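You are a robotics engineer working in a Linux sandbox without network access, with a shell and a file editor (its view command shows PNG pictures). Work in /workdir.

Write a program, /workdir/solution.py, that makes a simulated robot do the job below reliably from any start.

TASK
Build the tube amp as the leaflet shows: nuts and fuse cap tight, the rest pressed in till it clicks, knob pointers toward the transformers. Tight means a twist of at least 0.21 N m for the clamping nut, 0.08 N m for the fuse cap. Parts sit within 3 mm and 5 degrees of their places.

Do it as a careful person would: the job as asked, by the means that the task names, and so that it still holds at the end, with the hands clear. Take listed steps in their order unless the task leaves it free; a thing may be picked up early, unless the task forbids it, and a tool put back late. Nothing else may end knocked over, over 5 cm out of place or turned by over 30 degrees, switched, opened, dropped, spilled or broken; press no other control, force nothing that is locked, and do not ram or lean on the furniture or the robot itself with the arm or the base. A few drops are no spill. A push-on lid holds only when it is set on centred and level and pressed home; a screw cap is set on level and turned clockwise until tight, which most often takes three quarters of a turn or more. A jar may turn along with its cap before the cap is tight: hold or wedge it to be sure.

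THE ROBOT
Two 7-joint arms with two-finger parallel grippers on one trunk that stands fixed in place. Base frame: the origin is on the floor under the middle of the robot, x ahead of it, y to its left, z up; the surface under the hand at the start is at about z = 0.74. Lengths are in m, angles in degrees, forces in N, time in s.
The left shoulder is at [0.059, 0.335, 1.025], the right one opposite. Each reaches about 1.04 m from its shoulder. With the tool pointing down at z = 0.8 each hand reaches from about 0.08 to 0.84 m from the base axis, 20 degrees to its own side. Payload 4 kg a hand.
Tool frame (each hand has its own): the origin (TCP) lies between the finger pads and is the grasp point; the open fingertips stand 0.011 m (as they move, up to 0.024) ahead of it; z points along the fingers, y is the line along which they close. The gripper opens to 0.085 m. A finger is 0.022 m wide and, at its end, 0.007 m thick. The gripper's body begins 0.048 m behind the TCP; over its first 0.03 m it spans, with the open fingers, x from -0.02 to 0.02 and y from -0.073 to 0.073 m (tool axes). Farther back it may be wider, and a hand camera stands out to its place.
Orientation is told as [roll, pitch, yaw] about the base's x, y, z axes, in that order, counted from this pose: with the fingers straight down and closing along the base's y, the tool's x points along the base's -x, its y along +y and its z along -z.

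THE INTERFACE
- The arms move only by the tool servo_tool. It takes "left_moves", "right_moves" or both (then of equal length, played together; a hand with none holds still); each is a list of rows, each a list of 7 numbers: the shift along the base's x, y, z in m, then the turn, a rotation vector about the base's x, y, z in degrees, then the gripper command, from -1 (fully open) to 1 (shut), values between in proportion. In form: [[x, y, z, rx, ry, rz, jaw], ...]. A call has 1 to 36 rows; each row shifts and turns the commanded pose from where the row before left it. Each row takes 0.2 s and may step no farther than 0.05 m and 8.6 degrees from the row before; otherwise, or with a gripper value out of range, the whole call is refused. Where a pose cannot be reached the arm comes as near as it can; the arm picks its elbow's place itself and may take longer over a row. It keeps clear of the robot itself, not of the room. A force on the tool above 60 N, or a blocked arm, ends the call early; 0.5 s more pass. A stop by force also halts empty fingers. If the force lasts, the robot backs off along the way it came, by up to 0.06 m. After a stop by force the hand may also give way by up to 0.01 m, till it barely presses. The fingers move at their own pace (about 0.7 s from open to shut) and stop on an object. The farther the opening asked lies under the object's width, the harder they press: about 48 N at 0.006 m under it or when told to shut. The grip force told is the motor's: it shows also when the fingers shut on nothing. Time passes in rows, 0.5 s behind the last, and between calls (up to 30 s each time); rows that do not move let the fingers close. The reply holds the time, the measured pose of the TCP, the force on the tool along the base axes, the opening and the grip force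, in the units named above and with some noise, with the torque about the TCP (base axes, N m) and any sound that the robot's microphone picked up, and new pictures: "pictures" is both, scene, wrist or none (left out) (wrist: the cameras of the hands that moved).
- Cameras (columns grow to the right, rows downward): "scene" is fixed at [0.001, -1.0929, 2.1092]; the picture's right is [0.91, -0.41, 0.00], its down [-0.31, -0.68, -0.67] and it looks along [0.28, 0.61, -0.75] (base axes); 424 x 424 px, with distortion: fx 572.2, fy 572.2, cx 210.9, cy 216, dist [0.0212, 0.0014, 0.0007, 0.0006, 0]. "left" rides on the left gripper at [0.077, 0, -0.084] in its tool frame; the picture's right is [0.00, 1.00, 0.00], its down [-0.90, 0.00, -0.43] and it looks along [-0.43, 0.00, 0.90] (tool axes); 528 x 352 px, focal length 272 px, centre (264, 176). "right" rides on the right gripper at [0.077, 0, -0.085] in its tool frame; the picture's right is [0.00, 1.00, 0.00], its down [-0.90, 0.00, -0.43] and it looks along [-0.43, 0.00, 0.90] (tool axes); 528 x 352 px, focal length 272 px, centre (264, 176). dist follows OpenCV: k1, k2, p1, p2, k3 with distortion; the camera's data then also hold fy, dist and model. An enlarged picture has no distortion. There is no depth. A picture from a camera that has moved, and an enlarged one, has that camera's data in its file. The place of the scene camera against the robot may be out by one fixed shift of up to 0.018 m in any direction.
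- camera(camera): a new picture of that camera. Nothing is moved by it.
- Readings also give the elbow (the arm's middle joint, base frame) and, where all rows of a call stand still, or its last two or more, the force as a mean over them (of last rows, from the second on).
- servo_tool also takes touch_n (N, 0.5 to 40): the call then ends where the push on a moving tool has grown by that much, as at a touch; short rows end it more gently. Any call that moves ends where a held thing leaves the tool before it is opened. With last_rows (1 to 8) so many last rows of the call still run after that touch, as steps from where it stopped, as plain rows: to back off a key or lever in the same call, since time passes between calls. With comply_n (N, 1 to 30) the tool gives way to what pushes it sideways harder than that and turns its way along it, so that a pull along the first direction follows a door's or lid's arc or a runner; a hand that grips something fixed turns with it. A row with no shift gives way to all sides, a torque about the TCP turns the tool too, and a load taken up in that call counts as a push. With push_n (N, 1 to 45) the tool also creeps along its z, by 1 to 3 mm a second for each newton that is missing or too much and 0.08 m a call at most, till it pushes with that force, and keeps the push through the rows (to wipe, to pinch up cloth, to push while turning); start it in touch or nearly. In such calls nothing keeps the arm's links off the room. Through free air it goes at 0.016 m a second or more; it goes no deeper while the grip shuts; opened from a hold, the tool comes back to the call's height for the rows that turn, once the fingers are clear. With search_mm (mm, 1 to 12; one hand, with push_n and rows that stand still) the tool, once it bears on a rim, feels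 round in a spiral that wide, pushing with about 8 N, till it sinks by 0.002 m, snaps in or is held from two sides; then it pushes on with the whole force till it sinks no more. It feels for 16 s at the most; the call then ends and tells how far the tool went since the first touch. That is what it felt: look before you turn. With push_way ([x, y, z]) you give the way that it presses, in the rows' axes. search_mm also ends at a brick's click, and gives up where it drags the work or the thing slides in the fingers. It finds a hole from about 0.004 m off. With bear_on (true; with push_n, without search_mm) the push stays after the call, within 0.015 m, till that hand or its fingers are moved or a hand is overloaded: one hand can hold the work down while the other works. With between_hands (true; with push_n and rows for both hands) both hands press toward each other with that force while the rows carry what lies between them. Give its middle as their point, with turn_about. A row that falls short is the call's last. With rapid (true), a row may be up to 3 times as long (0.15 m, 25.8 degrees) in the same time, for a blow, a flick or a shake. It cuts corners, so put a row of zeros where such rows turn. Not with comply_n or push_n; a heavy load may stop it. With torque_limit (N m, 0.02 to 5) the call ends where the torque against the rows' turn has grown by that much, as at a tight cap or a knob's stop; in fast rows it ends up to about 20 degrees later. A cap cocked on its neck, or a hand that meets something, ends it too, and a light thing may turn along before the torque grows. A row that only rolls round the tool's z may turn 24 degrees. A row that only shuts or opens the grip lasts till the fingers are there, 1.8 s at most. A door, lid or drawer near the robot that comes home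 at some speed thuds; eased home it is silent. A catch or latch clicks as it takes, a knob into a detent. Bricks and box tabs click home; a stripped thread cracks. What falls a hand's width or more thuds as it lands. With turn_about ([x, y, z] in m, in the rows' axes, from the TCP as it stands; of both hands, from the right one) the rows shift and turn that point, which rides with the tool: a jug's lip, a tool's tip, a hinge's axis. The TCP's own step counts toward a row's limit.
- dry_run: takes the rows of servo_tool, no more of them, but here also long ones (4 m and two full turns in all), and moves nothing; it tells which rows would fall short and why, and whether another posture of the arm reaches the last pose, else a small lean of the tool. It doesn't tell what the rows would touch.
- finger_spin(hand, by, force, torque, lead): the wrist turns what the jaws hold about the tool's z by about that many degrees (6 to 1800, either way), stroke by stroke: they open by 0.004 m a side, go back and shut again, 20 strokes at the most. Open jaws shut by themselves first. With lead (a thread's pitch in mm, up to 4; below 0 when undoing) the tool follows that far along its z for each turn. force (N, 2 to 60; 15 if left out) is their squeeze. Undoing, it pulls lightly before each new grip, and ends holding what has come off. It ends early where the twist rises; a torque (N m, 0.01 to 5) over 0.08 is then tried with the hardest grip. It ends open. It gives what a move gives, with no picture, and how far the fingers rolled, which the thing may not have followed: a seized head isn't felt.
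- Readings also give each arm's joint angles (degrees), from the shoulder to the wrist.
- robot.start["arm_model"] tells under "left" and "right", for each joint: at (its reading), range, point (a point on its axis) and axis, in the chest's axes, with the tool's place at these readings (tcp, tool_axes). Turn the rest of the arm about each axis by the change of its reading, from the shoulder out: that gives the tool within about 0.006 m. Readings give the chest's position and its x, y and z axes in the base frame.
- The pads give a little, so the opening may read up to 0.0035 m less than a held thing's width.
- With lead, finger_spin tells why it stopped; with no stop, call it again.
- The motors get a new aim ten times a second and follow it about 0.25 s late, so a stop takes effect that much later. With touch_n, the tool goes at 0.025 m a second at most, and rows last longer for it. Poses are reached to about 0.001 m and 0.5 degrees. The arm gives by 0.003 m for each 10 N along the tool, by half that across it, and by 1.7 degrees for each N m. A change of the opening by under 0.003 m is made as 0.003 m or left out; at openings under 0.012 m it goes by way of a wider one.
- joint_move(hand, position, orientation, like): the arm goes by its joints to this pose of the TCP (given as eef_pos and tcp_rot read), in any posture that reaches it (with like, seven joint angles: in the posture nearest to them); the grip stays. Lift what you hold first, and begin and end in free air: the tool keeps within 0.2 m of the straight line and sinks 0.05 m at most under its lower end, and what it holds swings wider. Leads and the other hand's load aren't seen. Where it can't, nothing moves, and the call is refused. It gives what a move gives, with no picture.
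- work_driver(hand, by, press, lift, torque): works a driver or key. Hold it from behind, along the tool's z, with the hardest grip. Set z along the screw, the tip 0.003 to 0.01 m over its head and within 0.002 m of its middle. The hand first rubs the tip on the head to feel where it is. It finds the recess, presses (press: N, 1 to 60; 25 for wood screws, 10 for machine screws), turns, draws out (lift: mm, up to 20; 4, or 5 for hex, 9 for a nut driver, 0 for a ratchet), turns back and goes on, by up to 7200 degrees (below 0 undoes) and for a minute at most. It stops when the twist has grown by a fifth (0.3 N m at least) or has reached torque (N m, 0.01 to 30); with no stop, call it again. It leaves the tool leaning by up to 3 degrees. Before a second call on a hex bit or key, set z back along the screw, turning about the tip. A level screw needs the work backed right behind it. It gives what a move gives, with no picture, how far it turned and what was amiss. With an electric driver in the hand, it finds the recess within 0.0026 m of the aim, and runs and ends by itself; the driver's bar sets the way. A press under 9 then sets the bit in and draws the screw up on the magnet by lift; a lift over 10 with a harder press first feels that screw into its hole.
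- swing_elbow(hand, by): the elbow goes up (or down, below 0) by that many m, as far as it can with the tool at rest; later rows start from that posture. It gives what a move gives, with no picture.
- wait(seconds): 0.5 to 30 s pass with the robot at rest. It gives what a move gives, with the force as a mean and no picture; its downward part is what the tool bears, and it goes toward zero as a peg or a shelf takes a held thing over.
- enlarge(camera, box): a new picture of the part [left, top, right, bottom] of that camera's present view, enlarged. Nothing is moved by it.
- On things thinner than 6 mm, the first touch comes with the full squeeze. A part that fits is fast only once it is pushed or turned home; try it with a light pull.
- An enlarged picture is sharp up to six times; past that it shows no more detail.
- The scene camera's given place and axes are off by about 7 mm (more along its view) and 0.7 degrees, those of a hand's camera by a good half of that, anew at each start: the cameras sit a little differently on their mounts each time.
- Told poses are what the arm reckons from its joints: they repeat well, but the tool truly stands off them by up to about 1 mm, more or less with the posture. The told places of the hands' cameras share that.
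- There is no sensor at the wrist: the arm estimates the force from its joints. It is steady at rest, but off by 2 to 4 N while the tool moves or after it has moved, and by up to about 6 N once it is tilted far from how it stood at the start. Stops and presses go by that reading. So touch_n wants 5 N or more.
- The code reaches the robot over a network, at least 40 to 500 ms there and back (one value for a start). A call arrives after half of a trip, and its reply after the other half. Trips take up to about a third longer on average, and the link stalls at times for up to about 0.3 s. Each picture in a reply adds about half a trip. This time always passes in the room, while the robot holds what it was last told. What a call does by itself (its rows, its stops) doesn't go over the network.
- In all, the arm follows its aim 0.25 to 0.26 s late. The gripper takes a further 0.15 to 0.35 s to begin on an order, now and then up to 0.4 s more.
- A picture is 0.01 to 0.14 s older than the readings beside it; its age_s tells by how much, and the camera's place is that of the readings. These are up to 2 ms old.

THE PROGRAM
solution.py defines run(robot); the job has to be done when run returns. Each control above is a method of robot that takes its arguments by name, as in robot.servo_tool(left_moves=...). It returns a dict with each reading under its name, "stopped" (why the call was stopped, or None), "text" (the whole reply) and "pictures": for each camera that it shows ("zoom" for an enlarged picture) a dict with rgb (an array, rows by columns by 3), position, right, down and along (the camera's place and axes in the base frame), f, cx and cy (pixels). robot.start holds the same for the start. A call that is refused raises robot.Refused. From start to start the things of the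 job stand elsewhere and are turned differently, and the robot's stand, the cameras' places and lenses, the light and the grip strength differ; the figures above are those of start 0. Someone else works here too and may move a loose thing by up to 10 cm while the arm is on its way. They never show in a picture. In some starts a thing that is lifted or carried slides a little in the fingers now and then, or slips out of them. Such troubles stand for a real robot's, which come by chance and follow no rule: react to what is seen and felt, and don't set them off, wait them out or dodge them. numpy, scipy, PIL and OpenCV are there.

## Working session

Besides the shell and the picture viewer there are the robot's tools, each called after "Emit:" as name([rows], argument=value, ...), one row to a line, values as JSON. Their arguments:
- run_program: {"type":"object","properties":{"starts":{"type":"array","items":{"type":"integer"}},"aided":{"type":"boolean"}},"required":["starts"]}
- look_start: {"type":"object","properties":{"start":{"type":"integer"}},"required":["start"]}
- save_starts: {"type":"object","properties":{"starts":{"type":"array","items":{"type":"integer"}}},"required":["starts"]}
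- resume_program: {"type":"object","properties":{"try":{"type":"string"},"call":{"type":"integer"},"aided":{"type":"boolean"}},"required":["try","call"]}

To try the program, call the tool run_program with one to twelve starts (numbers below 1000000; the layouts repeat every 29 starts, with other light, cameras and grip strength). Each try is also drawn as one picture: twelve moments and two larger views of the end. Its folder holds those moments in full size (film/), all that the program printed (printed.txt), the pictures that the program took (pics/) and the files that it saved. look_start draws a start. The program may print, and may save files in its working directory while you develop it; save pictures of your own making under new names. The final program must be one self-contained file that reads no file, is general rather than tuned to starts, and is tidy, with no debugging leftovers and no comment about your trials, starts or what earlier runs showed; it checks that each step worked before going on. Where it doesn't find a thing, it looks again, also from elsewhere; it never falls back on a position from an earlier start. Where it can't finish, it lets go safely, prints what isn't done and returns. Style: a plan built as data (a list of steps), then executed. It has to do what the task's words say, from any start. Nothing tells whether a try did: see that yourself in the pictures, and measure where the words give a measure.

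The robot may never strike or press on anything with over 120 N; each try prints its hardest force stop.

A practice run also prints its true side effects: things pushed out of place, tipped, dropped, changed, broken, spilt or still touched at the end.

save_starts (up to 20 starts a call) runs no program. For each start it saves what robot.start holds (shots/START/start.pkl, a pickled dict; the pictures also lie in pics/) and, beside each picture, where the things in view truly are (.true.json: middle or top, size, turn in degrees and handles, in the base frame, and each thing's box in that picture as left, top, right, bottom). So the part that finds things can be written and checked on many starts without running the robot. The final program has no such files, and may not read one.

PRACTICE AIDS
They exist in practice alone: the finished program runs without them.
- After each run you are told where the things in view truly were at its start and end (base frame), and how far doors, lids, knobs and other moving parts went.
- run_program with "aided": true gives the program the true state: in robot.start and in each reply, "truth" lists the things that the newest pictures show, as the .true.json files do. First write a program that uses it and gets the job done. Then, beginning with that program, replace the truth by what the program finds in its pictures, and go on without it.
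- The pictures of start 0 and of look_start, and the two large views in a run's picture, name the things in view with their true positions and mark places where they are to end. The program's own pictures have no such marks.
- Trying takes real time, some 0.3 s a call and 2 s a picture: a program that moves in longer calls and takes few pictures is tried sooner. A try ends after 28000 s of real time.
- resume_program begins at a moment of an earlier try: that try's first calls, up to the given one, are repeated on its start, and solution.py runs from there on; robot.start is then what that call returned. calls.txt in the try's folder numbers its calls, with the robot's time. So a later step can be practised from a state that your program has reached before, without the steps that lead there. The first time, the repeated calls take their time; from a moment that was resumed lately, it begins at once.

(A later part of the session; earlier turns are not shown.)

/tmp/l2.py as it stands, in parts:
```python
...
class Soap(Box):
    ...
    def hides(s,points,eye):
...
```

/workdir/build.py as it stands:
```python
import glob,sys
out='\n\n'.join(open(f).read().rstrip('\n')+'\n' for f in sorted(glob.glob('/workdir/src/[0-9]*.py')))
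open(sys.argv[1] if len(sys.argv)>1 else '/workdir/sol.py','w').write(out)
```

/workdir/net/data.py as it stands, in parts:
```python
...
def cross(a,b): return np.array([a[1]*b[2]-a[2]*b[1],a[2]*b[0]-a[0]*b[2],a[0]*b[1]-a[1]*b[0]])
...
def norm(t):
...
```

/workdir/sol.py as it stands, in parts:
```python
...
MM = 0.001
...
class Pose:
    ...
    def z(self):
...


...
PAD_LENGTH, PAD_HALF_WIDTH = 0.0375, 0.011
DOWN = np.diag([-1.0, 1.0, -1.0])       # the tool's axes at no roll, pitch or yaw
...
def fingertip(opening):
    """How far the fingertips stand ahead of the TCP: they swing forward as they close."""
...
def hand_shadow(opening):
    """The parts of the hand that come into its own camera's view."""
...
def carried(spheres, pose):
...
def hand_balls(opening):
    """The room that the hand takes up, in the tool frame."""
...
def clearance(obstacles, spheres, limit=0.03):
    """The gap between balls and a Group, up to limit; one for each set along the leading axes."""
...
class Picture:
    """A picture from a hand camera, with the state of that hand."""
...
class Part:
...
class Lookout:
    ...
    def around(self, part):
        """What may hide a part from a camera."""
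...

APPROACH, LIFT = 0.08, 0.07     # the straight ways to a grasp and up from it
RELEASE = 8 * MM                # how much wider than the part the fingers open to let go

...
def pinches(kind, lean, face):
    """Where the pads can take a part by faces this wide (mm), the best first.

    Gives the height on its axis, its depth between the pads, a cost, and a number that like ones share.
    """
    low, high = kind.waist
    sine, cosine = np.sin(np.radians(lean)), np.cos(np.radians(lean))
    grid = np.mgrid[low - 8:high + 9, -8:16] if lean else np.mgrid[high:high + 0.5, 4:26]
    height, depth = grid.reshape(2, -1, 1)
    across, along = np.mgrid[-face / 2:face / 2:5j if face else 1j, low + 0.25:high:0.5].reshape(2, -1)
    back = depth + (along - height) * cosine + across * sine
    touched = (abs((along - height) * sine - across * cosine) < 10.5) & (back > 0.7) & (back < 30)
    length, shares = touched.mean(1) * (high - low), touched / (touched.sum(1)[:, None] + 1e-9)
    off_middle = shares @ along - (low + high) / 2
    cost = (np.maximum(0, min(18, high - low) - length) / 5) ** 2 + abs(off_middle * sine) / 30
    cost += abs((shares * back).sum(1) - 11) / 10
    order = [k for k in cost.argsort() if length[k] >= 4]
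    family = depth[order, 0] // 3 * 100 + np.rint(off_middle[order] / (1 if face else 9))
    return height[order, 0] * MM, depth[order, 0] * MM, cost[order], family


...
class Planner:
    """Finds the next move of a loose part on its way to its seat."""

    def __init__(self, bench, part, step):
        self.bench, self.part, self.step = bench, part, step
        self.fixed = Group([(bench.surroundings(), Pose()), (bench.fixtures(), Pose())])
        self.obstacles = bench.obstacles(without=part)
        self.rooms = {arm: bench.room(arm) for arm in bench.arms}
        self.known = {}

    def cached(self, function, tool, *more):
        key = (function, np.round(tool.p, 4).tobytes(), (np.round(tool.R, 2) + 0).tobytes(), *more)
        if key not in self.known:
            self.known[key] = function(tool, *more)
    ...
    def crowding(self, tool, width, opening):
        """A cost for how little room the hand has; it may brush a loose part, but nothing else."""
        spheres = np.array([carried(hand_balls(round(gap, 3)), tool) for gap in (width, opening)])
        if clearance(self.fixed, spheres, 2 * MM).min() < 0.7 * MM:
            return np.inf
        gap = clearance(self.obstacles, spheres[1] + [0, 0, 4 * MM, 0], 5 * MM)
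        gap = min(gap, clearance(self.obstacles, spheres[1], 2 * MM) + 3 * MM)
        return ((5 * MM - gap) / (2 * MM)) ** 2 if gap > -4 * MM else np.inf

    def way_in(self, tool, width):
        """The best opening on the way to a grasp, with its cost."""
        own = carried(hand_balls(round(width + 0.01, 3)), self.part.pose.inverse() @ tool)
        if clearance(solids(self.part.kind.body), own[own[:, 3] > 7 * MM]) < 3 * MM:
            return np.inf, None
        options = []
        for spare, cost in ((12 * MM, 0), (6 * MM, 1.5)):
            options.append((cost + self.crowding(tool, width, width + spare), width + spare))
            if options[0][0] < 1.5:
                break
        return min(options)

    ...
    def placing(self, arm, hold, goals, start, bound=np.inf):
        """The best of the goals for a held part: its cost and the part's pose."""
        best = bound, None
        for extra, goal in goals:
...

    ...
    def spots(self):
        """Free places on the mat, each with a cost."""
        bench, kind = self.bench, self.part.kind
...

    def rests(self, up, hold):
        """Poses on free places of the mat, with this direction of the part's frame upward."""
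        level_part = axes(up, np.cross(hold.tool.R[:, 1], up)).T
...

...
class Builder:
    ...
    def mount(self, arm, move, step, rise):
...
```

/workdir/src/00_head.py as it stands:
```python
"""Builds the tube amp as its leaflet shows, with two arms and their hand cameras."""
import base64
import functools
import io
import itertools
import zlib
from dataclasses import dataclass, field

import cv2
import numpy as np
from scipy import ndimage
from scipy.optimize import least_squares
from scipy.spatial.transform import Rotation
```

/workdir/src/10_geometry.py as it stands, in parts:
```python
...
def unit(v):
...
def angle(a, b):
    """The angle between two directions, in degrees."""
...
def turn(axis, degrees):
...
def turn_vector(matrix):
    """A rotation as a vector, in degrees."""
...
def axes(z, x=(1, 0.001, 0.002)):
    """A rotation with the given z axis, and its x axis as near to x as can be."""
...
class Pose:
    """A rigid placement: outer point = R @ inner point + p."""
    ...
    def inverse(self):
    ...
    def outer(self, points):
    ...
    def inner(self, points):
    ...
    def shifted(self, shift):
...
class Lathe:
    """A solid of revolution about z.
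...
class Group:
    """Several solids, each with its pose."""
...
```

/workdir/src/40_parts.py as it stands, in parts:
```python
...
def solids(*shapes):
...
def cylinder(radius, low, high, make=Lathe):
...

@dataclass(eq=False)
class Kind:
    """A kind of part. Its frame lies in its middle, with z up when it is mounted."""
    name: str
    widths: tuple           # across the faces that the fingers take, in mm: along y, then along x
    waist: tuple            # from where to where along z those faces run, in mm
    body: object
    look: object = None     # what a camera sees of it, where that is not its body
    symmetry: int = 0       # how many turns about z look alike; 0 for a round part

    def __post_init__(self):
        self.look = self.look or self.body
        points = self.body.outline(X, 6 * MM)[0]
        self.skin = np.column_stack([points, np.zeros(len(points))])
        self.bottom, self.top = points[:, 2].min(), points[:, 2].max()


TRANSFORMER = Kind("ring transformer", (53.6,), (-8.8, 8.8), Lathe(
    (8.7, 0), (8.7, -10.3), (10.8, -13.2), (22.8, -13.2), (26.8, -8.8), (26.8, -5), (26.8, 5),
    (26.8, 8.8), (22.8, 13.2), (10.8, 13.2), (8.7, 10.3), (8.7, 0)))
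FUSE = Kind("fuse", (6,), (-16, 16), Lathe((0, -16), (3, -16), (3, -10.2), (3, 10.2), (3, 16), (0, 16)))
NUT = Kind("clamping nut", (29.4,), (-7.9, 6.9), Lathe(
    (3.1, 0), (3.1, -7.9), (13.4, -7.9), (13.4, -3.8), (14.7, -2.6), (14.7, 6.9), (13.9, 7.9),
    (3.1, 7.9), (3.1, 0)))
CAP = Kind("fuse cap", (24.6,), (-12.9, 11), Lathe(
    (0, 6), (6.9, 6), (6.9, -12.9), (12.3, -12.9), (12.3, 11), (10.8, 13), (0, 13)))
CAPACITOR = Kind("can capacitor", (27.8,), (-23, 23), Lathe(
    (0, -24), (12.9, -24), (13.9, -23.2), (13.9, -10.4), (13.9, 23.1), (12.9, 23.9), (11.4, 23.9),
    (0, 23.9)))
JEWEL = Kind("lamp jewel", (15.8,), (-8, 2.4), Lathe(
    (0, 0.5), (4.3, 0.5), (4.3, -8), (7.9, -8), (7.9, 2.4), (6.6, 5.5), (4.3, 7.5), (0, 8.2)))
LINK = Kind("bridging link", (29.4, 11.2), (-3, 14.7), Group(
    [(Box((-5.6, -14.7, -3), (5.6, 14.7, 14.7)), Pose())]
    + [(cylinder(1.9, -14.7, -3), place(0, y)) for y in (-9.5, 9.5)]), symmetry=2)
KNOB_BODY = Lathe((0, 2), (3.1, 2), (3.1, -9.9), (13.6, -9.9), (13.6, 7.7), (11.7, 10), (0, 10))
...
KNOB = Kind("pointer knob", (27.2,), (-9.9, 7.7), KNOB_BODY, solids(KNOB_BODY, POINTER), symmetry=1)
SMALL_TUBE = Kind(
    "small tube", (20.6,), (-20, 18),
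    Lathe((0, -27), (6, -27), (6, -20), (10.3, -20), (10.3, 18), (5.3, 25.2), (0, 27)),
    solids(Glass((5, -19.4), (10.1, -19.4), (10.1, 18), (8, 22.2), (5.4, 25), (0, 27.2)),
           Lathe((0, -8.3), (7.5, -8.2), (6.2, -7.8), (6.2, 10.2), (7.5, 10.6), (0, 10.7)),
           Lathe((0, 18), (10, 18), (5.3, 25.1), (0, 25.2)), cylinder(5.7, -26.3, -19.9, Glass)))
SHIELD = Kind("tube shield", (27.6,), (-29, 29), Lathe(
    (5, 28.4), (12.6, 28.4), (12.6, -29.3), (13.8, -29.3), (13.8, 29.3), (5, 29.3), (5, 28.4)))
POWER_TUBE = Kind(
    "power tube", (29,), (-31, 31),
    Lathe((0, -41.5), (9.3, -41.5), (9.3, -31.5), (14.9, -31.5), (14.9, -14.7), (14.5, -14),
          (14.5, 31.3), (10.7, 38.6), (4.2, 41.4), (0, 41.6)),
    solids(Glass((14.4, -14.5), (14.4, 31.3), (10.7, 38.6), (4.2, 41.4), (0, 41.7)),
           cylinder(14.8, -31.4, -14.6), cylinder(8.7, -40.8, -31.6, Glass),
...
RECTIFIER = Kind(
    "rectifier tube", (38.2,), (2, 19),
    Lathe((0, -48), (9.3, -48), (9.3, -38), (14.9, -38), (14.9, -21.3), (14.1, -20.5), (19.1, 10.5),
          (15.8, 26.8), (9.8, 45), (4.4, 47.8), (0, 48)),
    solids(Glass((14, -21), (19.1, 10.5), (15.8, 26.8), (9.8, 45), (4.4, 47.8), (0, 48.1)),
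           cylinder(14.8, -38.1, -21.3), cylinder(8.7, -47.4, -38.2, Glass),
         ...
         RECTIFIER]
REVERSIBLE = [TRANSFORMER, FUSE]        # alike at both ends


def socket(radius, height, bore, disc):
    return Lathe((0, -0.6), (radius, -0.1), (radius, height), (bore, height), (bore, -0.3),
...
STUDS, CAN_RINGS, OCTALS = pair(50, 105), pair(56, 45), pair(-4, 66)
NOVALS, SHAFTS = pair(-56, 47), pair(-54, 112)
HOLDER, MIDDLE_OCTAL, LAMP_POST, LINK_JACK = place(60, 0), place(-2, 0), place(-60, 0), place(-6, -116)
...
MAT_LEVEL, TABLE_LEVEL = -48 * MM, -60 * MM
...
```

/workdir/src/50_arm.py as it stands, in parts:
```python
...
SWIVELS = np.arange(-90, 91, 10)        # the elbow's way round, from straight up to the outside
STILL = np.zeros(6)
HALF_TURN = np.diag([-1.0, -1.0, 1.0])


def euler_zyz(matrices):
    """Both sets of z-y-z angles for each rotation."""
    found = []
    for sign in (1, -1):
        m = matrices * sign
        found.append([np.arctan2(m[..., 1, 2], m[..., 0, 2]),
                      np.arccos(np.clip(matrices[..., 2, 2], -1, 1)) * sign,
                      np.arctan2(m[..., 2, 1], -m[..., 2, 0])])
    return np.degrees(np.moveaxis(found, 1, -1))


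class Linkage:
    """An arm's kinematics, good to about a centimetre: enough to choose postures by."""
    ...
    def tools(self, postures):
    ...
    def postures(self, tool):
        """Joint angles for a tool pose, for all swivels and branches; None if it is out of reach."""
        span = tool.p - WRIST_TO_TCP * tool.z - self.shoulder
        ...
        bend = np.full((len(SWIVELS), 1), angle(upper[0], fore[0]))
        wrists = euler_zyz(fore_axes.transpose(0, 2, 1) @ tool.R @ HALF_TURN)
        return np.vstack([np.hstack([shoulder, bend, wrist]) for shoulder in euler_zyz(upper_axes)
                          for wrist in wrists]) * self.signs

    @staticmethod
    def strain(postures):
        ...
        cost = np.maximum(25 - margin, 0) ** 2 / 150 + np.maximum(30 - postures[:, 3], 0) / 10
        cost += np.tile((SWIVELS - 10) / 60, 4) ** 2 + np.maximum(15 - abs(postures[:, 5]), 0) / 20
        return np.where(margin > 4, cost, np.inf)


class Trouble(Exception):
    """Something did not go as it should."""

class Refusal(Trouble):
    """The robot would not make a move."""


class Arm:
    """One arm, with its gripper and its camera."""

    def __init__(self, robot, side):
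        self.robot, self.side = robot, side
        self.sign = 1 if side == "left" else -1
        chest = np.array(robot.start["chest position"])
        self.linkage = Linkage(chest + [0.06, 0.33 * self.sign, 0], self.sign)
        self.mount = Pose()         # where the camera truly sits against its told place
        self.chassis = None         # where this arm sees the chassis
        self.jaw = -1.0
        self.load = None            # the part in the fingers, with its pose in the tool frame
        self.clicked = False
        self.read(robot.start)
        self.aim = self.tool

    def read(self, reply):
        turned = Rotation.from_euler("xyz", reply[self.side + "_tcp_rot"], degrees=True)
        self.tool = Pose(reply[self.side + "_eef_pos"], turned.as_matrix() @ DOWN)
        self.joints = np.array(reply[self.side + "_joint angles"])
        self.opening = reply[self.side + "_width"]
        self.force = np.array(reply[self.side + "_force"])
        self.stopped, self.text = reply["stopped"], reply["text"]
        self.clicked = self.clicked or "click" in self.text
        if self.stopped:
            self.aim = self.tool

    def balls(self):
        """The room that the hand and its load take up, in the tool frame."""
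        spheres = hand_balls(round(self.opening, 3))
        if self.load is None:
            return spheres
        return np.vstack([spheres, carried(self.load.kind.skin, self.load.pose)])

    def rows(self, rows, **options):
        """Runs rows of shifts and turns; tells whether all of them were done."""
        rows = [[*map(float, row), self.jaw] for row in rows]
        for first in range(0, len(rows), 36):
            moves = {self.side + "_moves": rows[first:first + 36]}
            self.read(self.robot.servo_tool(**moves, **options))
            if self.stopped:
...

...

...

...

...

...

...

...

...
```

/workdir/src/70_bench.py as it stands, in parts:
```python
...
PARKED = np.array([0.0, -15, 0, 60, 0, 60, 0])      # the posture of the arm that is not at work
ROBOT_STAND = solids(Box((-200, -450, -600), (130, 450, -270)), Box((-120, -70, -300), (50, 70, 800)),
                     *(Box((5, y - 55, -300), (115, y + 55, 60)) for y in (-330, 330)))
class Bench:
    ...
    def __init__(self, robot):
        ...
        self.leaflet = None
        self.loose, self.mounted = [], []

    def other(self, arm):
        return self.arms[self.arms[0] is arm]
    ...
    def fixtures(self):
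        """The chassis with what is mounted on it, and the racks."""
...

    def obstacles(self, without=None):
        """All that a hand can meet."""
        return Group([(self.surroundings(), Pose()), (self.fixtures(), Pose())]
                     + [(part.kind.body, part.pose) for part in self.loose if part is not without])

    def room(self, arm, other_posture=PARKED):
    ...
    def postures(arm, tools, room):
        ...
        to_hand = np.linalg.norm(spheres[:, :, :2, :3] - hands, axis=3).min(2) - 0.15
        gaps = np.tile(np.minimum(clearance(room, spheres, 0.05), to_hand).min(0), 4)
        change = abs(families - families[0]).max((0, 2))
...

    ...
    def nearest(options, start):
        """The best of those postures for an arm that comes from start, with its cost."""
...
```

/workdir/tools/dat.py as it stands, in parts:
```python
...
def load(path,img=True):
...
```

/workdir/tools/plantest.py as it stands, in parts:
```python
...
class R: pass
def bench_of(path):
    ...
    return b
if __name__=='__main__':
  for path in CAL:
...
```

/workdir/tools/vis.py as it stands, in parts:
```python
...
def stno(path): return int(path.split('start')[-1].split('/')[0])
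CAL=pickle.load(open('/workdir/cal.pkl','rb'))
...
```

```bash
cd /workdir && cp -r src /workdir/src_015 && python3 - <<'E'
import re
def sub(f,a,b):
    s=open(f).read();assert s.count(a)==1,(f,a,s.count(a));open(f,'w').write(s.replace(a,b))
f='src/40_parts.py'
s=open(f).read()
s=s[:s.index('@dataclass\nclass Step')]+'''@dataclass
class Step:
    """One part to mount. Heights are in mm above the plate."""
    kind: Kind
    socket: Pose
    action: str             # lay, press or screw
    height: float           # of the mounted part's underside
    rim: float              # of the edge on which it may catch on its way there
    peak: float = 0.0       # of anything taller that it has to pass over
    torque: float = 0.0     # that counts as tight, in N m
    slack: float = 0.0      # how far above its seat the fingers may have to let go

    @property
    def seat(self):
        return self.socket.shifted(Z * (self.height * MM - self.kind.bottom))


PLAN = [
    Step(FUSE, HOLDER, "lay", 0, 16.9),
    *(Step(TRANSFORMER, stud, "lay", 0, 11.7, peak=36.6) for stud in STUDS),
    Step(CAP, HOLDER, "screw", 10.1, 16.9, peak=32, torque=0.08),
    *(Step(NUT, stud, "screw", 26.1, 36.6, torque=0.21) for stud in STUDS),
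    *(Step(CAPACITOR, ring, "press", 0, 9.8) for ring in CAN_RINGS),
    Step(JEWEL, LAMP_POST, "press", 0, 7.2, slack=3.5),
    Step(LINK, LINK_JACK, "press", 0.8, 11.6),
    *(Step(KNOB, shaft, "press", 2.1, 11.6) for shaft in SHAFTS),
    *(Step(SMALL_TUBE, noval, "press", 1, 6.9) for noval in NOVALS),
    *(Step(SHIELD, noval, "press", 0, 6.9, peak=55) for noval in NOVALS),
    *(Step(POWER_TUBE, octal, "press", 1.2, 10.4) for octal in OCTALS),
    Step(RECTIFIER, MIDDLE_OCTAL, "press", 0.9, 10.4),
]
'''
open(f,'w').write(s)
sub(f,'''LINK = Kind("bridging link", (29.4, 11.2), (-3, 14.7), Group(
    [(Box((-5.6, -14.7, -3), (5.6, 14.7, 14.7)), Pose())]
    + [(cylinder(1.9, -14.7, -3), place(0, y)) for y in (-9.5, 9.5)]), symmetry=2)''',
'''LINK_PIN = Lathe((0, -13.8), (1.4, -13.2), (2, -11.8), (2, -2), (0, -2))
LINK = Kind("bridging link", (30, 12), (-3, 14.7), Group(
    [(Box((-5.9, -14.5, -2.8), (5.9, 14.5, 14.7)), Pose())]
    + [(LINK_PIN, place(0, y)) for y in (-9.5, 9.5)]), symmetry=2)''')
sub('src/00_head.py','import itertools\n','import itertools\nimport re\n')
f='src/50_arm.py'
sub(f,'''def euler_zyz(matrices):
    """Both sets of z-y-z angles for each rotation."""
    found = []
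    for sign in (1, -1):
        m = matrices * sign
        found.append([np.arctan2(m[..., 1, 2], m[..., 0, 2]),
                      np.arccos(np.clip(matrices[..., 2, 2], -1, 1)) * sign,
                      np.arctan2(m[..., 2, 1], -m[..., 2, 0])])
    return np.degrees(np.moveaxis(found, 1, -1))
''','''def euler_zyz(matrices, sign):
    """The z-y-z angles of each rotation, with that sign for the middle one."""
    m = matrices * sign
    return np.degrees([np.arctan2(m[:, 1, 2], m[:, 0, 2]),
                       np.arccos(np.clip(matrices[:, 2, 2], -1, 1)) * sign,
                       np.arctan2(m[:, 2, 1], -m[:, 2, 0])]).T
''')
sub(f,'''        wrists = euler_zyz(fore_axes.transpose(0, 2, 1) @ tool.R @ HALF_TURN)
        return np.vstack([np.hstack([shoulder, bend, wrist]) for shoulder in euler_zyz(upper_axes)
                          for wrist in wrists]) * self.signs
''','''        wrist = euler_zyz(fore_axes.transpose(0, 2, 1) @ tool.R @ HALF_TURN, 1)
        branches = [np.hstack([euler_zyz(upper_axes, sign), bend, wrist]) for sign in (1, -1)]
        return np.vstack(branches) * self.signs
''')
sub(f,'for all swivels and branches; None if it is out of reach','at each swivel, twice over; None if it is out of reach')
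sub(f,'np.tile((SWIVELS - 10) / 60, 4) ** 2 + np.maximum(15 - abs(postures[:, 5]), 0) / 20\n        return np.where(margin > 4, cost, np.inf)\n','''np.tile((SWIVELS - 10) / 60, 2) ** 2 + np.maximum(15 - postures[:, 5], 0) / 20
        return np.where(margin > 4, cost, np.inf)

    def give(self, posture):
        """How the tool yields to one newton along each base axis: a shift in m, a turn in rad."""
        here, *moved = self.tools(posture + np.eye(8, 7, -1))
        rates = np.array([[*np.degrees(tool.p - here.p), *turn_vector(tool.R @ here.R.T)] for tool in moved])
        return JOINT_GIVE * rates.T @ rates[:, :3] + TOOL_GIVE * np.eye(6, 3)
''')
sub(f,'STILL = np.zeros(6)\n','JOINT_GIVE, TOOL_GIVE = 1.05e-3, 0.3 * MM       # in rad per N m, and in m per N\nSTILL = np.zeros(6)\n')
sub('src/70_bench.py','to_hand).min(0), 4)','to_hand).min(0), 2)')
s=open(f).read()
s=s[:s.index('class Arm:')]+'''class Arm:
    """One arm, with its gripper and its camera."""

    def __init__(self, robot, side):
        self.robot, self.side = robot, side
        self.sign = 1 if side == "left" else -1
        chest = np.array(robot.start["chest position"])
        self.linkage = Linkage(chest + [0.06, 0.33 * self.sign, 0], self.sign)
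        self.mount = Pose()         # where the camera truly sits against its told place
        self.chassis = None         # where this arm sees the chassis
        self.jaw = -1.0
        self.load = None            # the part in the fingers, with its pose in the tool frame
        self.load_width = 0.0
        self.clicks = 0             # the parts heard to click home, less those heard to pop out
        self.read(robot.start)
        self.aim = self.tool

    def listen(self, reply):
        sounds = "".join(re.findall("heard:.*", reply["text"]))
        self.clicks += sounds.count("snap") - sounds.count("pop")

    def read(self, reply, may_stop=False):
        turned = Rotation.from_euler("xyz", reply[self.side + "_tcp_rot"], degrees=True)
        self.tool = Pose(reply[self.side + "_eef_pos"], turned.as_matrix() @ DOWN)
        self.joints = np.array(reply[self.side + "_joint angles"])
        self.opening = reply[self.side + "_width"]
        self.force = np.array(reply[self.side + "_force"])
        self.stopped = reply["stopped"]
        self.listen(reply)
        if self.stopped:
            self.aim = self.tool
            if not may_stop or "passed its limit" in self.stopped:
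                raise Trouble(self.stopped)
        if self.load and self.opening < self.load_width - 3.5 * MM:
            raise Slip(f"the {self.load.kind.name} slipped out of the fingers")

    def balls(self):
        """The room that the hand and its load take up, in the tool frame."""
        spheres = hand_balls(round(self.opening, 3))
        if self.load is None:
            return spheres
        return np.vstack([spheres, carried(self.load.kind.skin, self.load.pose)])

    def rows(self, rows, **options):
        """Runs rows of shifts and turns; tells whether they ran out, or one of the options ended them."""
        rows = [[*map(float, row), self.jaw] for row in rows]
        for first in range(0, len(rows), 36):
            moves = {self.side + "_moves": rows[first:first + 36]}
            self.read(self.robot.servo_tool(**moves, **options), may_stop=bool(options))
            if self.stopped:
                return False
        return True

    def slide(self, goal, step=0.02, rest=0, **options):
        """Moves the tool straight to goal and lets it rest for so many rows."""
        change = np.concatenate([goal.p - self.aim.p, turn_vector(goal.R @ self.aim.R.T)])
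        count = int(max(np.linalg.norm(change[:3]) / step, np.linalg.norm(change[3:]) / 7)) + 1
        self.aim = goal
        return self.rows([change / count] * count + [STILL] * rest, **options)

    def lower(self, goal, beyond=3 * MM):
        """Goes down to goal, or that much farther, till it touches; it starts at rest above it."""
        aside = (self.aim.p - self.tool.p) * [1, 1, 0]
        self.slide(goal.shifted(aside - beyond * Z), 0.004, rest=2, touch_n=7)

    def swing(self, goal, posture):
        """Moves by the joints."""
        angles = Rotation.from_matrix(goal.R @ DOWN).as_euler("xyz", degrees=True)
        try:
            reply = self.robot.joint_move(hand=self.side, position=goal.p.tolist(),
                                          orientation=angles.tolist(), like=posture.tolist())
        except self.robot.Refused as reason:
            raise Refusal(f"the {self.side} arm cannot go there: {reason}") from None
        self.aim = goal
        self.read(reply)

    def grip(self, opening):
        self.jaw = float(np.clip(1 - 2 * opening / FULL_OPENING, -1, 1))
        self.rows([STILL])

    def rest(self):
        self.read(self.robot.wait(seconds=0.5))

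    def press(self, force, floor):
        """Bears straight down, harder and harder, till a click, that force or the height floor."""
        start, free, clicks = self.aim, self.force[2], self.clicks
        give, push = self.linkage.give(self.joints)[:, 2], 0

        def bear(newtons, rest):
            place = np.append(start.p[:2], self.tool.p[2]) - give[:3] * newtons
            self.slide(Pose(place, cv2.Rodrigues(-give[3:] * newtons)[0] @ start.R), 0.004, rest)

        for _ in range(10):
            push, before = min(push + 12, force), self.tool.p[2]
            bear(push, 2)
            push = max(push - (before - self.tool.p[2]) / give[2], self.force[2] - free - 3)
            if self.clicks > clicks or push > force - 1.5 or self.tool.p[2] < floor:
                break
        bear(0, 1)

    def search(self):
        """Feels round for the hole under the held part, then takes off the push that is left."""
        free, attitude = self.force, self.aim.R
        self.rows([STILL] * 5, push_n=10, search_mm=4, push_way=[0, 0, -1])
        for _ in range(6):
            felt = self.force - free
            if np.linalg.norm(felt) < 3.5:
                break
            ease = self.linkage.give(self.joints)[:3] @ felt
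            self.rows([np.append(ease / 3, [0, 0, 0])] * 3 + [STILL] * 2)
        self.aim = Pose(self.tool.p, self.aim.R)
        self.slide(Pose(self.tool.p, attitude), rest=1)

    def screw(self, torque):
        """Turns what is between the fingers clockwise for a while; tells whether it took that torque."""
        self.read(self.robot.finger_spin(hand=self.side, by=1440, force=25, torque=torque, lead=1), True)
        self.aim, self.jaw = self.tool, 1 - 2 * self.opening / FULL_OPENING
        return "rose to the torque" in (self.stopped or "")

    def sees(self, target, radius=0.0):
        """Whether a level disc round target is in the camera's view, clear of the fingers."""
        points = self.tool.inner(target + radius * np.array([X, Y, -X, -Y]))
        local = (CAMERA @ self.mount).inner(points)
        inside = (FOCAL * abs(local[:, :2]) < PICTURE / 2 * local[:, 2:]).all()
        return inside and not hand_shadow(self.opening).hides(points, CAMERA.p).any()

    def photo(self, target=None, span=None):
        """A picture; with a target, enlarged so that its height takes in span there."""
        if target is None:
            reply, name = self.robot.camera(camera=self.side), self.side
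        else:
            local = (self.tool @ CAMERA @ self.mount).inner(target)
            half = np.clip(FOCAL * span / 2 / local[2] / PICTURE[1], 1 / 12, 0.5) * PICTURE
            centre = np.clip(PICTURE / 2 + FOCAL * local[:2] / local[2], half, PICTURE - half)
            box = np.rint([*(centre - half), *(centre + half)]).astype(int).tolist()
            reply, name = self.robot.enlarge(camera=self.side, box=box), "zoom"
        self.listen(reply)
        return Picture(reply["pictures"][name], self.side, self.tool, self.opening, self.mount, target)
'''
s=s.replace('''class Refusal(Trouble):''','''class Slip(Trouble):
    """The fingers have lost their part."""


class Refusal(Trouble):''')
open(f,'w').write(s)
E
python3 -c "
import pickle;s=pickle.load(open('/workdir/shots/0/start.pkl','rb'));print(s.keys())"; grep -n "enlarge\|camera" runs/015_start4/calls.txt | head -3; grep -n "text" collect1.py ex.py test1.py | head
```

```text
dict_keys(['stopped', 'text', 't', 'left_eef_pos', 'left_tcp_rot', 'left_force', 'left_torque', 'left_width', 'left_gripper_force', 'left_joint angles', 'left_elbow', 'right_eef_pos', 'right_tcp_rot', 'right_force', 'right_torque', 'right_width', 'right_gripper_force', 'right_joint angles', 'right_elbow', 'chest position', 'chest axes', 'pictures', 'arm_model'])
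1:1 0.1 s enlarge
2:2 0.3 s camera
3:3 0.5 s enlarge
```

```bash
cd /workdir && python3 - <<'E'
def sub(f,a,b):
    s=open(f).read();assert s.count(a)==1,(f,a,s.count(a));open(f,'w').write(s.replace(a,b))
sub('src/50_arm.py','''            self.aim = self.tool
            if not may_stop or "passed its limit" in self.stopped:
                raise Trouble(self.stopped)
        if self.load and self.opening < self.load_width - 3.5 * MM:
            raise Slip(f"the {self.load.kind.name} slipped out of the fingers")
''','''            self.aim = self.tool
        if self.load and self.opening < self.load_width - 3.5 * MM:
            self.load = None
            raise Trouble("it slipped out of the fingers")
        if self.stopped and (not may_stop or "passed its limit" in self.stopped):
            raise Trouble(self.stopped)
''')
sub('src/50_arm.py','''class Slip(Trouble):
    """The fingers have lost their part."""


''','')
E
cat > src/80_planner.py <<'E'
# ---------------------------------------------------------------- choosing grasps

APPROACH, LIFT = 0.08, 0.07     # the straight ways to a grasp and up from it
RELEASE = 8 * MM                # how much wider than the part the fingers open to let go
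DETOUR = 5                      # the cost of handling a part once more

# How far the tool may lean from the part's axis, by where the part is to go, and at what cost.
SEAT_LEANS = {0: 0, 15: 2.2, 30: 2.9, 45: 4, 60: 5.6}
STANDING_LEANS = {0: 0, 15: 0.1, 30: 0.3, 45: 0.6, 60: 1}
LYING_LEANS = {30: 2.3, 45: 0, 60: 0, 75: 0, 90: 0, 110: 0, 135: 0, 150: 2.3}


def backed(tool, distance):
    return tool.shifted(-distance * tool.z)


@dataclass(eq=False)
class Hold:
    """A way to have a part in the fingers; without a width, a way to touch it with them shut."""
    tool: Pose              # in the part's frame
    width: float
    cost: float


@dataclass
class Move:
    """One handling of a part."""
    part: Part
    arm: Arm
    hold: Hold
    opening: float          # on the way to the grasp
    posture: np.ndarray     # at the start of that way
    goal: Pose              # of the part
    cost: float             # with all that has to follow
    final: bool = False


@functools.lru_cache(maxsize=None)
def pinches(kind, lean, face):
    """Where the pads can take a part by faces this wide (mm), the best first.

    Gives the height on its axis, its depth between the pads, a cost, and a number that like ones share.
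    """
    low, high = kind.waist
    sine, cosine = np.sin(np.radians(lean)), np.cos(np.radians(lean))
    grid = np.mgrid[low - 8:high + 9, -8:16] if lean else np.mgrid[high:high + 0.5, 4:26]
    height, depth = grid.reshape(2, -1, 1)
    across, along = np.mgrid[-face / 2:face / 2:5j if face else 1j, low + 0.25:high:0.5].reshape(2, -1)
    back = depth + (along - height) * cosine + across * sine
    touched = (abs((along - height) * sine - across * cosine) < 10.5) & (back > 0.7) & (back < 30)
    length, shares = touched.mean(1) * (high - low), touched / (touched.sum(1)[:, None] + 1e-9)
    off_middle = shares @ along - (low + high) / 2
    cost = (np.maximum(0, min(18, high - low) - length) / 5) ** 2 + abs(off_middle * sine) / 30
    cost += abs((shares * back).sum(1) - 11) / 10
    order = [k for k in cost.argsort() if length[k] >= 4]
    family = depth[order, 0] // 3 * 100 + np.rint(off_middle[order] / (1 if face else 9))
    return height[order, 0] * MM, depth[order, 0] * MM, cost[order], family


def side_holds(part, leans, foot=-np.inf):
    """The ways to take a part by its sides, with the fingers above the height foot on its axis."""
    kind, up = part.kind, part.pose.R.T @ Z
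    if kind is LINK:
        rolls = [(90 * k, kind.widths[k % 2], kind.widths[1 - k % 2]) for k in range(4)]
    else:
        rolls = [(np.degrees(np.arctan2(up[1], up[0])) + roll, kind.widths[0], 0)
                 for roll in range(0, 360, 15)]
    floor = (kind.skin[:, :3] @ up).min()
    for (roll, width, face), lean in itertools.product(rolls, {*leans, *(-lean for lean in leans)}):
        attitude = turn(Z, roll) @ turn(Y, lean) @ DOWN
        skew, tilt = np.degrees([np.arcsin(abs(attitude[:, 1] @ up) * 0.9999),
                                 np.arccos(-attitude[:, 2] @ up * 0.9999)])
        if tilt > 63 or skew > (47 if lean == 0 else 32):
            continue
        heights, depths, costs, families = pinches(kind, abs(lean), face)
        tips = np.outer(heights, Z) + np.outer(depths, attitude[:, 2])
        extent = attitude[:, :2] * [PAD_HALF_WIDTH, (width / 2 + 7) * MM]
        room = np.minimum(tips @ up - abs(up @ extent).sum() - floor,
                          tips[:, 2] - abs(Z @ extent).sum() - foot)
        clear = np.flatnonzero(room > 0.9 * MM)
        for k in clear[np.unique(families[clear], return_index=True)[1]]:
            cost = costs[k] + leans[abs(lean)] + (tilt / 60) ** 2 + (skew / 25) ** 2 * (lean != 0)
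            yield Hold(Pose(tips[k] - attitude[:, 2] * fingertip(width * MM), attitude), width * MM, cost)


def end_holds(part):
    """The ways to take a lying part by its two ends, if they are flat."""
    kind, up = part.kind, part.pose.R.T @ Z
    if kind in DOMED or abs(up[2]) > 0.4:
        return
    if kind is LINK:
        ways = [way for way in (X, Y, -X, -Y) if way @ up > 0.7]
    else:
        ways = [turn(Z, roll) @ unit(up * [1, 1, 0]) for roll in range(-30, 31, 15)]
    length, floor = kind.top - kind.bottom, (kind.skin[:, :3] @ up).min()
    for way, side in itertools.product(ways, (-1, 1)):
        attitude = axes(-way, side * np.cross(way, Z))
        depth = min(-floor - 1.5 * MM - PAD_HALF_WIDTH * abs(attitude[:, 0] @ up), 8 * MM)
        yield Hold(Pose(way * (fingertip(length) - depth), attitude), length, 3 + angle(way, up) / 30)


class Planner:
    """Finds the next move of a loose part on its way to its seat.

    To look ahead, it asks a planner for the part as it would lie then; absent are the parts that
    would no longer be in their places.
    """

    def __init__(self, bench, part, step, absent=(), known=None):
        self.bench, self.part, self.step, self.absent = bench, part, step, (*absent, part)
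        self.kind = part.kind
        self.known = {} if known is None else known
        self.tries = 0

    def cached(self, function, *inputs):
        """The result of a method that does not depend on where the part lies."""
        key = (function.__name__, *((np.round(x.p, 4).tobytes(), (np.round(x.R, 2) + 0).tobytes())
                                    if isinstance(x, Pose) else x for x in inputs))
        if key not in self.known:
            self.known[key] = function(*inputs)
        return self.known[key]

    def scene(self):
        """The obstacles that stand fast, and all of them."""
        return self.bench.obstacles(self.bench.loose), self.bench.obstacles(self.absent)

    def crowding(self, tool, width, opening):
        """A cost for how little room the hand has; it may brush a loose part, but nothing else."""
        fixed, obstacles = self.cached(self.scene)
        spheres = np.array([carried(hand_balls(round(gap, 3)), tool) for gap in (width, opening)])
        if clearance(fixed, spheres, 2 * MM).min() < 0.7 * MM:
            return np.inf
        gap = clearance(obstacles, spheres[1] + [0, 0, 4 * MM, 0], 5 * MM)
        gap = min(gap, clearance(obstacles, spheres[1], 2 * MM) + 3 * MM)
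        return ((5 * MM - gap) / (2 * MM)) ** 2 + self.bench.bad_luck(tool) if gap > -4 * MM else np.inf

    def way_in(self, tool, width):
        """The best opening on the way to a grasp, with its cost."""
        own = carried(hand_balls(round(width + 0.01, 3)), self.part.pose.inverse() @ tool)
        if clearance(solids(self.kind.body), own[own[:, 3] > 7 * MM]) < 3 * MM:
            return np.inf, None
        options = []
        for spare, cost in ((12 * MM, 0), (6 * MM, 1.5)):
            options.append((cost + self.cached(self.crowding, tool, width, width + spare), width + spare))
            if options[0][0] < 1.5:
                break
        return min(options)

    def pick_postures(self, tool, arm):
        tools = [backed(tool, APPROACH), tool, tool.shifted(LIFT * Z)]
        return self.bench.postures(arm, tools, self.cached(self.bench.room, arm))

    def place_postures(self, tool, arm, rise):
        tools = [tool.shifted(rise * Z), tool, backed(tool, 0.06)]
        return self.bench.postures(arm, tools, self.cached(self.bench.room, arm))

    def reaching(self, arm, grasp):
        """An arm's best posture for a grasp, with its cost."""
        active = arm is self.bench.active
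        options = self.cached(self.pick_postures, grasp, arm)
        posture, effort = self.bench.nearest(options, arm.joints if active else PARKED)
        return posture, effort + 1.5 * (not active)

    def placing(self, arm, hold, goals, start, bound=np.inf, ways=0):
        """The best of the goals for a held part: its cost and the part's pose."""
        best = bound, None
        for extra, goal in goals:
            if extra >= best[0] or best[1] and self.tries > 100:
                continue
            tool = goal @ hold.tool
            options = self.cached(self.place_postures, tool, arm, self.bench.rise(self.kind, goal))
            cost = extra + self.bench.nearest(options, start)[1]
            if cost < best[0]:
                cost += self.cached(self.crowding, tool, hold.width, hold.width + RELEASE)
            if cost < best[0] and ways:
                alike = goal if self.kind is LINK else Pose(goal.p, axes(goal.z))
                cost += self.cached(self.to_go, alike, ways)
            if cost < best[0]:
                best = cost, goal
        return best

    def to_go(self, pose, ways):
        """What it costs to bring the part from pose to its seat, by the first so many ways."""
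        self.tries += 5
        planner = Planner(self.bench, Part(self.kind, pose), self.step, self.absent, self.known)
        move = planner.next_move(ways)
        return DETOUR + move.cost if move else np.inf

    def best_move(self, holds, goals_for, bound, ways=0):
        """The best move that takes the part to one of goals_for(hold), if one costs less than bound."""
        best, self.tries, least = None, 0, 2 + (DETOUR + 1) * (ways > 0)
        for hold in sorted(holds, key=lambda hold: hold.cost):
            if hold.cost + least > bound or best and self.tries > 60:
                break
            grasp = self.part.pose @ hold.tool
            for arm in self.bench.arms:
                posture, effort = self.reaching(arm, grasp)
                if hold.cost + effort + least < bound:
                    crowded, opening = self.way_in(grasp, hold.width)
                    cost = hold.cost + effort + crowded
                    if cost + least < bound:
                        self.tries += 1
                        rest, goal = self.placing(arm, hold, goals_for(hold), posture, bound - cost, ways)
                        if goal:
                            best = Move(self.part, arm, hold, opening, posture, goal, cost + rest)
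                            bound = best.cost
        return best

    def foot(self):
        """How far down the upright part's axis the fingers may reach."""
        return max(self.kind.bottom, (self.kind.waist[0] - 4.5) * MM)

    def seats(self, hold):
        """The poses in which the part may be left in its socket."""
        seat, symmetry = self.bench.frame @ self.step.seat, self.kind.symmetry
        roll = np.degrees(np.arctan2(-hold.tool.R[0, 1], hold.tool.R[1, 1]))
        spins = np.arange(0, 360, 360 / symmetry) if symmetry else np.arange(0, 360, 15) - roll
        return [(2 * slack, seat @ Pose(slack * MM * Z, turn(Z, spin)))
                for slack in {0, self.step.slack} for spin in spins]

    def spots(self):
        """Free places on the mat, each with a cost."""
        bench, reach = self.bench, self.kind.body.reach
        grid = bench.frame.outer(np.mgrid[-0.145:0.09:0.015, -0.31:0.32:0.015, -0.04:0:1].reshape(3, -1).T)
        things = Group([(bench.fixtures(), Pose())]
                       + [(part.kind.body, part.pose) for part in bench.loose if part not in self.absent])
        gaps = things.distance(grid, reach + 0.035) - reach
        costs = (0.035 - gaps) * 60 + 2 * np.linalg.norm(grid - self.part.pose.p, axis=1)
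        costs += 3 * abs(grid[:, 1]) + np.where(gaps < 0.004, np.inf, 0)
        for arm in bench.arms:
            costs += np.maximum(0.32 - np.linalg.norm((grid - arm.linkage.shoulder)[:, :2], axis=1), 0) * 40
        found = []
        while len(found) < 7 and costs.min() < np.inf:
            best = grid[costs.argmin()]
            found.append((costs.min(), best + Z * (bench.frame.p[2] + MAT_LEVEL - best[2])))
            costs[np.linalg.norm(grid - best, axis=1) < 0.11] = np.inf
        return found

    def rests(self, up, ahead):
        """Poses on free places of the mat, with this direction of the part's frame upward."""
        height = -(self.kind.skin[:, :3] @ up).min()
        attitudes = [turn(Z, yaw) @ axes(up, ahead).T for yaw in range(0, 360, 30)]
        return [(cost, Pose(spot + Z * height, attitude))
                for cost, spot in self.cached(self.spots) for attitude in attitudes]

    def standing(self, hold):
        return self.rests(Z, hold.tool.R[:, 1] + hold.tool.R[:, 0] * 1e-3)

    def lying(self, hold):
        _, closing, down = hold.tool.R.T
        up = np.cross(closing, Z) if abs(closing[2]) < 0.5 else down * [1, 1, 0]
        return self.rests(unit(up if up @ down < 0 else -up), Z)

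    def seat(self, bound):
        leans = {0: 0} if self.step.action == "screw" else SEAT_LEANS
        holds = side_holds(self.part, leans, self.foot() - self.step.slack * MM)
        move = self.best_move(holds, self.seats, bound)
        return move and replace(move, final=True)

    def stand_up(self, bound, ways=1):
        holds = side_holds(self.part, STANDING_LEANS, self.foot())
        return None if self.kind is LINK else self.best_move(holds, self.standing, bound, ways)

    def lay_down(self, bound, ways=2):
        holds = [*side_holds(self.part, LYING_LEANS), *end_holds(self.part)]
        return self.best_move(holds, self.lying, bound, ways)

    def roll(self, bound):
        """Rolls a round part away from what it lies against, under the shut fingertips."""
        pose, best = self.part.pose, None
        if self.kind is LINK or abs(pose.z[2]) > 0.15:
            return None
        top = pose.outer(np.mean(self.kind.waist) * MM * Z) + Z * (self.kind.widths[0] / 2 * MM + fingertip(0))
        for distance in (11, -11, 15, -15, 8, -8):
            shift = unit(np.cross(Z, pose.z)) * distance * MM
            rolled = carried(self.kind.skin, pose.shifted(shift + 3 * MM * Z))
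            if clearance(self.cached(self.scene)[1], rolled) < 1 * MM:
                continue
            for side, arm in itertools.product((-1, 1), self.bench.arms):
                tool = Pose(top - shift / 2, axes(-Z, side * shift))
                posture, cost = self.reaching(arm, tool)
                cost += max(self.crowding(tool.shifted(k * shift), 0, 0) for k in (0, 2))
                if cost + 2 * DETOUR < bound:
                    cost += self.cached(self.to_go, pose.shifted(shift), 3)
                    if cost < bound:
                        hold = Hold(pose.inverse() @ tool, 0, 0)
                        best, bound = Move(self.part, arm, hold, 0, posture, pose.shifted(shift), cost), cost
        return best

    def make_room(self, bound):
        """Puts a part aside that lies too near to this one."""
        skin = carried(self.kind.skin, self.part.pose)
        gaps = {other: clearance(Group([(other.kind.body, other.pose)]), skin)
                for other in self.bench.loose if other not in self.absent}
        near = sorted((other for other in gaps if gaps[other] < 0.015), key=gaps.get)
        freed = near and Planner(self.bench, self.part, self.step, near).next_move(4, bound - DETOUR)
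        for other in near if freed else []:
            planner, spare = Planner(self.bench, other, None), bound - DETOUR - freed.cost
            lies_well = other.kind in SLENDER and abs(other.pose.z[2]) < 0.7
            move = (planner.lay_down if lies_well else planner.stand_up)(spare, ways=0)
            if move:
                return replace(move, cost=move.cost + DETOUR + freed.cost)
        return None

    def next_move(self, ways=5, bound=70):
        """The first move of the cheapest series; each way may be followed by those before it."""
        best = None
        for rank, way in enumerate([self.seat, self.stand_up, self.lay_down, self.roll, self.make_room][:ways]):
            if bound > 4 + DETOUR * min(rank, 2):
                best = way(min(bound, 30 + 15 * rank)) or best
                bound = best.cost if best else bound
        return best
E
python3 - <<'E'
def sub(f,a,b):
    s=open(f).read();assert s.count(a)==1,(f,a,s.count(a));open(f,'w').write(s.replace(a,b))
sub('src/00_head.py','dataclass, field','dataclass, field, replace')
sub('src/40_parts.py','''# alike at both ends
''','''# alike at both ends
DOMED = [JEWEL, SMALL_TUBE, POWER_TUBE, RECTIFIER]
SLENDER = [FUSE, CAPACITOR, LINK, SMALL_TUBE, SHIELD, POWER_TUBE, RECTIFIER]
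''')
f='src/70_bench.py'
sub(f,'def obstacles(self, without=None):','def obstacles(self, without=()):')
sub(f,'if part is not without])\n','''if part not in without])

    def bad_luck(self, tool):
        """A cost for a tool pose that is like one at which something went wrong."""
        return sum(8 * np.exp(-np.sum((failed.R - tool.R) ** 2) / 0.6) for failed in self.failed
                   if np.linalg.norm(failed.p - tool.p) < 0.1)

    def rise(self, kind, goal):
        """How far above its goal a part is brought, so that it clears what stands around."""
        if goal.p[2] + kind.bottom < self.frame.p[2] - 0.02:
            return LIFT
        top = max([part.pose.p[2] + part.kind.top for part in self.mounted] + [self.frame.p[2] + 0.037])
        return round(top + 0.02 - goal.p[2] - kind.bottom, 3)
''')
sub(f,'self.loose, self.mounted = [], []\n','self.loose, self.mounted = [], []\n        self.failed = []                            # tool poses that did not work in this step\n')
sub(f,'ROBOT_STAND = ','APPROACH, LIFT = 0.08, 0.07                         # the straight ways to a grasp and up from it\nROBOT_STAND = ')
sub('src/80_planner.py','APPROACH, LIFT = 0.08, 0.07     # the straight ways to a grasp and up from it\n','')
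s=open('tools/plantest.py').read()
s=s[:s.index("if __name__")]+'''def lean(m): return 'R' if m.hold.width==0 else 'E' if abs(m.hold.tool.R[2,1])>.5 else f"{angle(m.hold.tool.z,-Z):.0f}"
if __name__=='__main__':
  for path in CAL:
    if len(sys.argv)>1 and str(stno(path)) not in sys.argv[1].split(','): continue
    b=bench_of(path);out=[];t0=time.time()
    for step in PLAN:
        c=[p for p in b.loose if p.kind is step.kind];part=c[-int(len(sys.argv)>2)];s=step.kind.name.split()[-1][:5] if step.kind not in(SMALL_TUBE,POWER_TUBE,RECTIFIER) else step.kind.name[:5];s+=':';t1=time.time()
        for k in range(5):
            m=Planner(b,part,step).next_move()
            if m is None: s+='NONE ';break
            b.active=m.arm;m.arm.joints=m.posture
            s+=f"{'' if m.part is part else '('+m.part.kind.name+')'}{m.arm.side[0]}{lean(m)}{'F' if m.final else 'S' if m.goal.z[2]>.9 else 'L'}{m.cost:.0f} ";m.part.pose=m.goal
            if m.final: break
        if time.time()-t1>8: s+=f'[{time.time()-t1:.0f}s] '
        part.pose=b.frame@step.seat;b.loose.remove(part);b.mounted.append(part)
        if k or m is None or m.cost>13 or '[' in s: out.append(s)
    print(stno(path),f'{time.time()-t0:.0f}s',''.join(out),flush=True)
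'''
open('tools/plantest.py','w').write(s)
E
export OMP_NUM_THREADS=1 OPENBLAS_NUM_THREADS=1; python3 build.py; (timeout 550 python3 tools/plantest.py 2,3,6,10 &  timeout 550 python3 tools/plantest.py 12,20,22,28; wait)
```

```text
2 129s link:r90L24 l45F15 [22s] small:l90L14 l45F7 [37s] shiel:r90L14 r30F6 [62s] 
12 133s cap:r0S11 l0F3 nut:l90L23 l45S13 l0F2 [36s] link:r60F17 [39s] power:l90L16 r45F8 [52s] 
3 58s link:l45F18 [39s] power:l90L18 l45F7 [12s] power:NONE 
20 164s nut:r90L23 l45S14 l0F4 [117s] link:l45F14 small:NONE small:NONE shiel:r110L24 l30F9 [9s] power:(rectifier tube)l75L26 l110L18 r30F8 [30s] 
6 171s fuse:l15F14 [64s] nut:l90L25 r60S14 l0F4 [80s] jewel:r90L25 r30F16 [20s] link:rEL27 r45F12 shiel:NONE recti:l110L17 l45F8 
22 191s jewel:r135L33 r30F17 [16s] link:r90L25 l45F15 [18s] knob:r60S18 r0F3 [76s] small:l90L16 l30F7 [36s] power:l90L14 l45F7 [39s] recti:l90L17 l45F8 
10 188s nut:r60S16 r0F2 [71s] link:r75L37 l60F18 [36s] knob:r90L21 l45F11 [31s] small:lRL16 l60F11 power:rRL28 r90L19 l45F8 [42s] 
```

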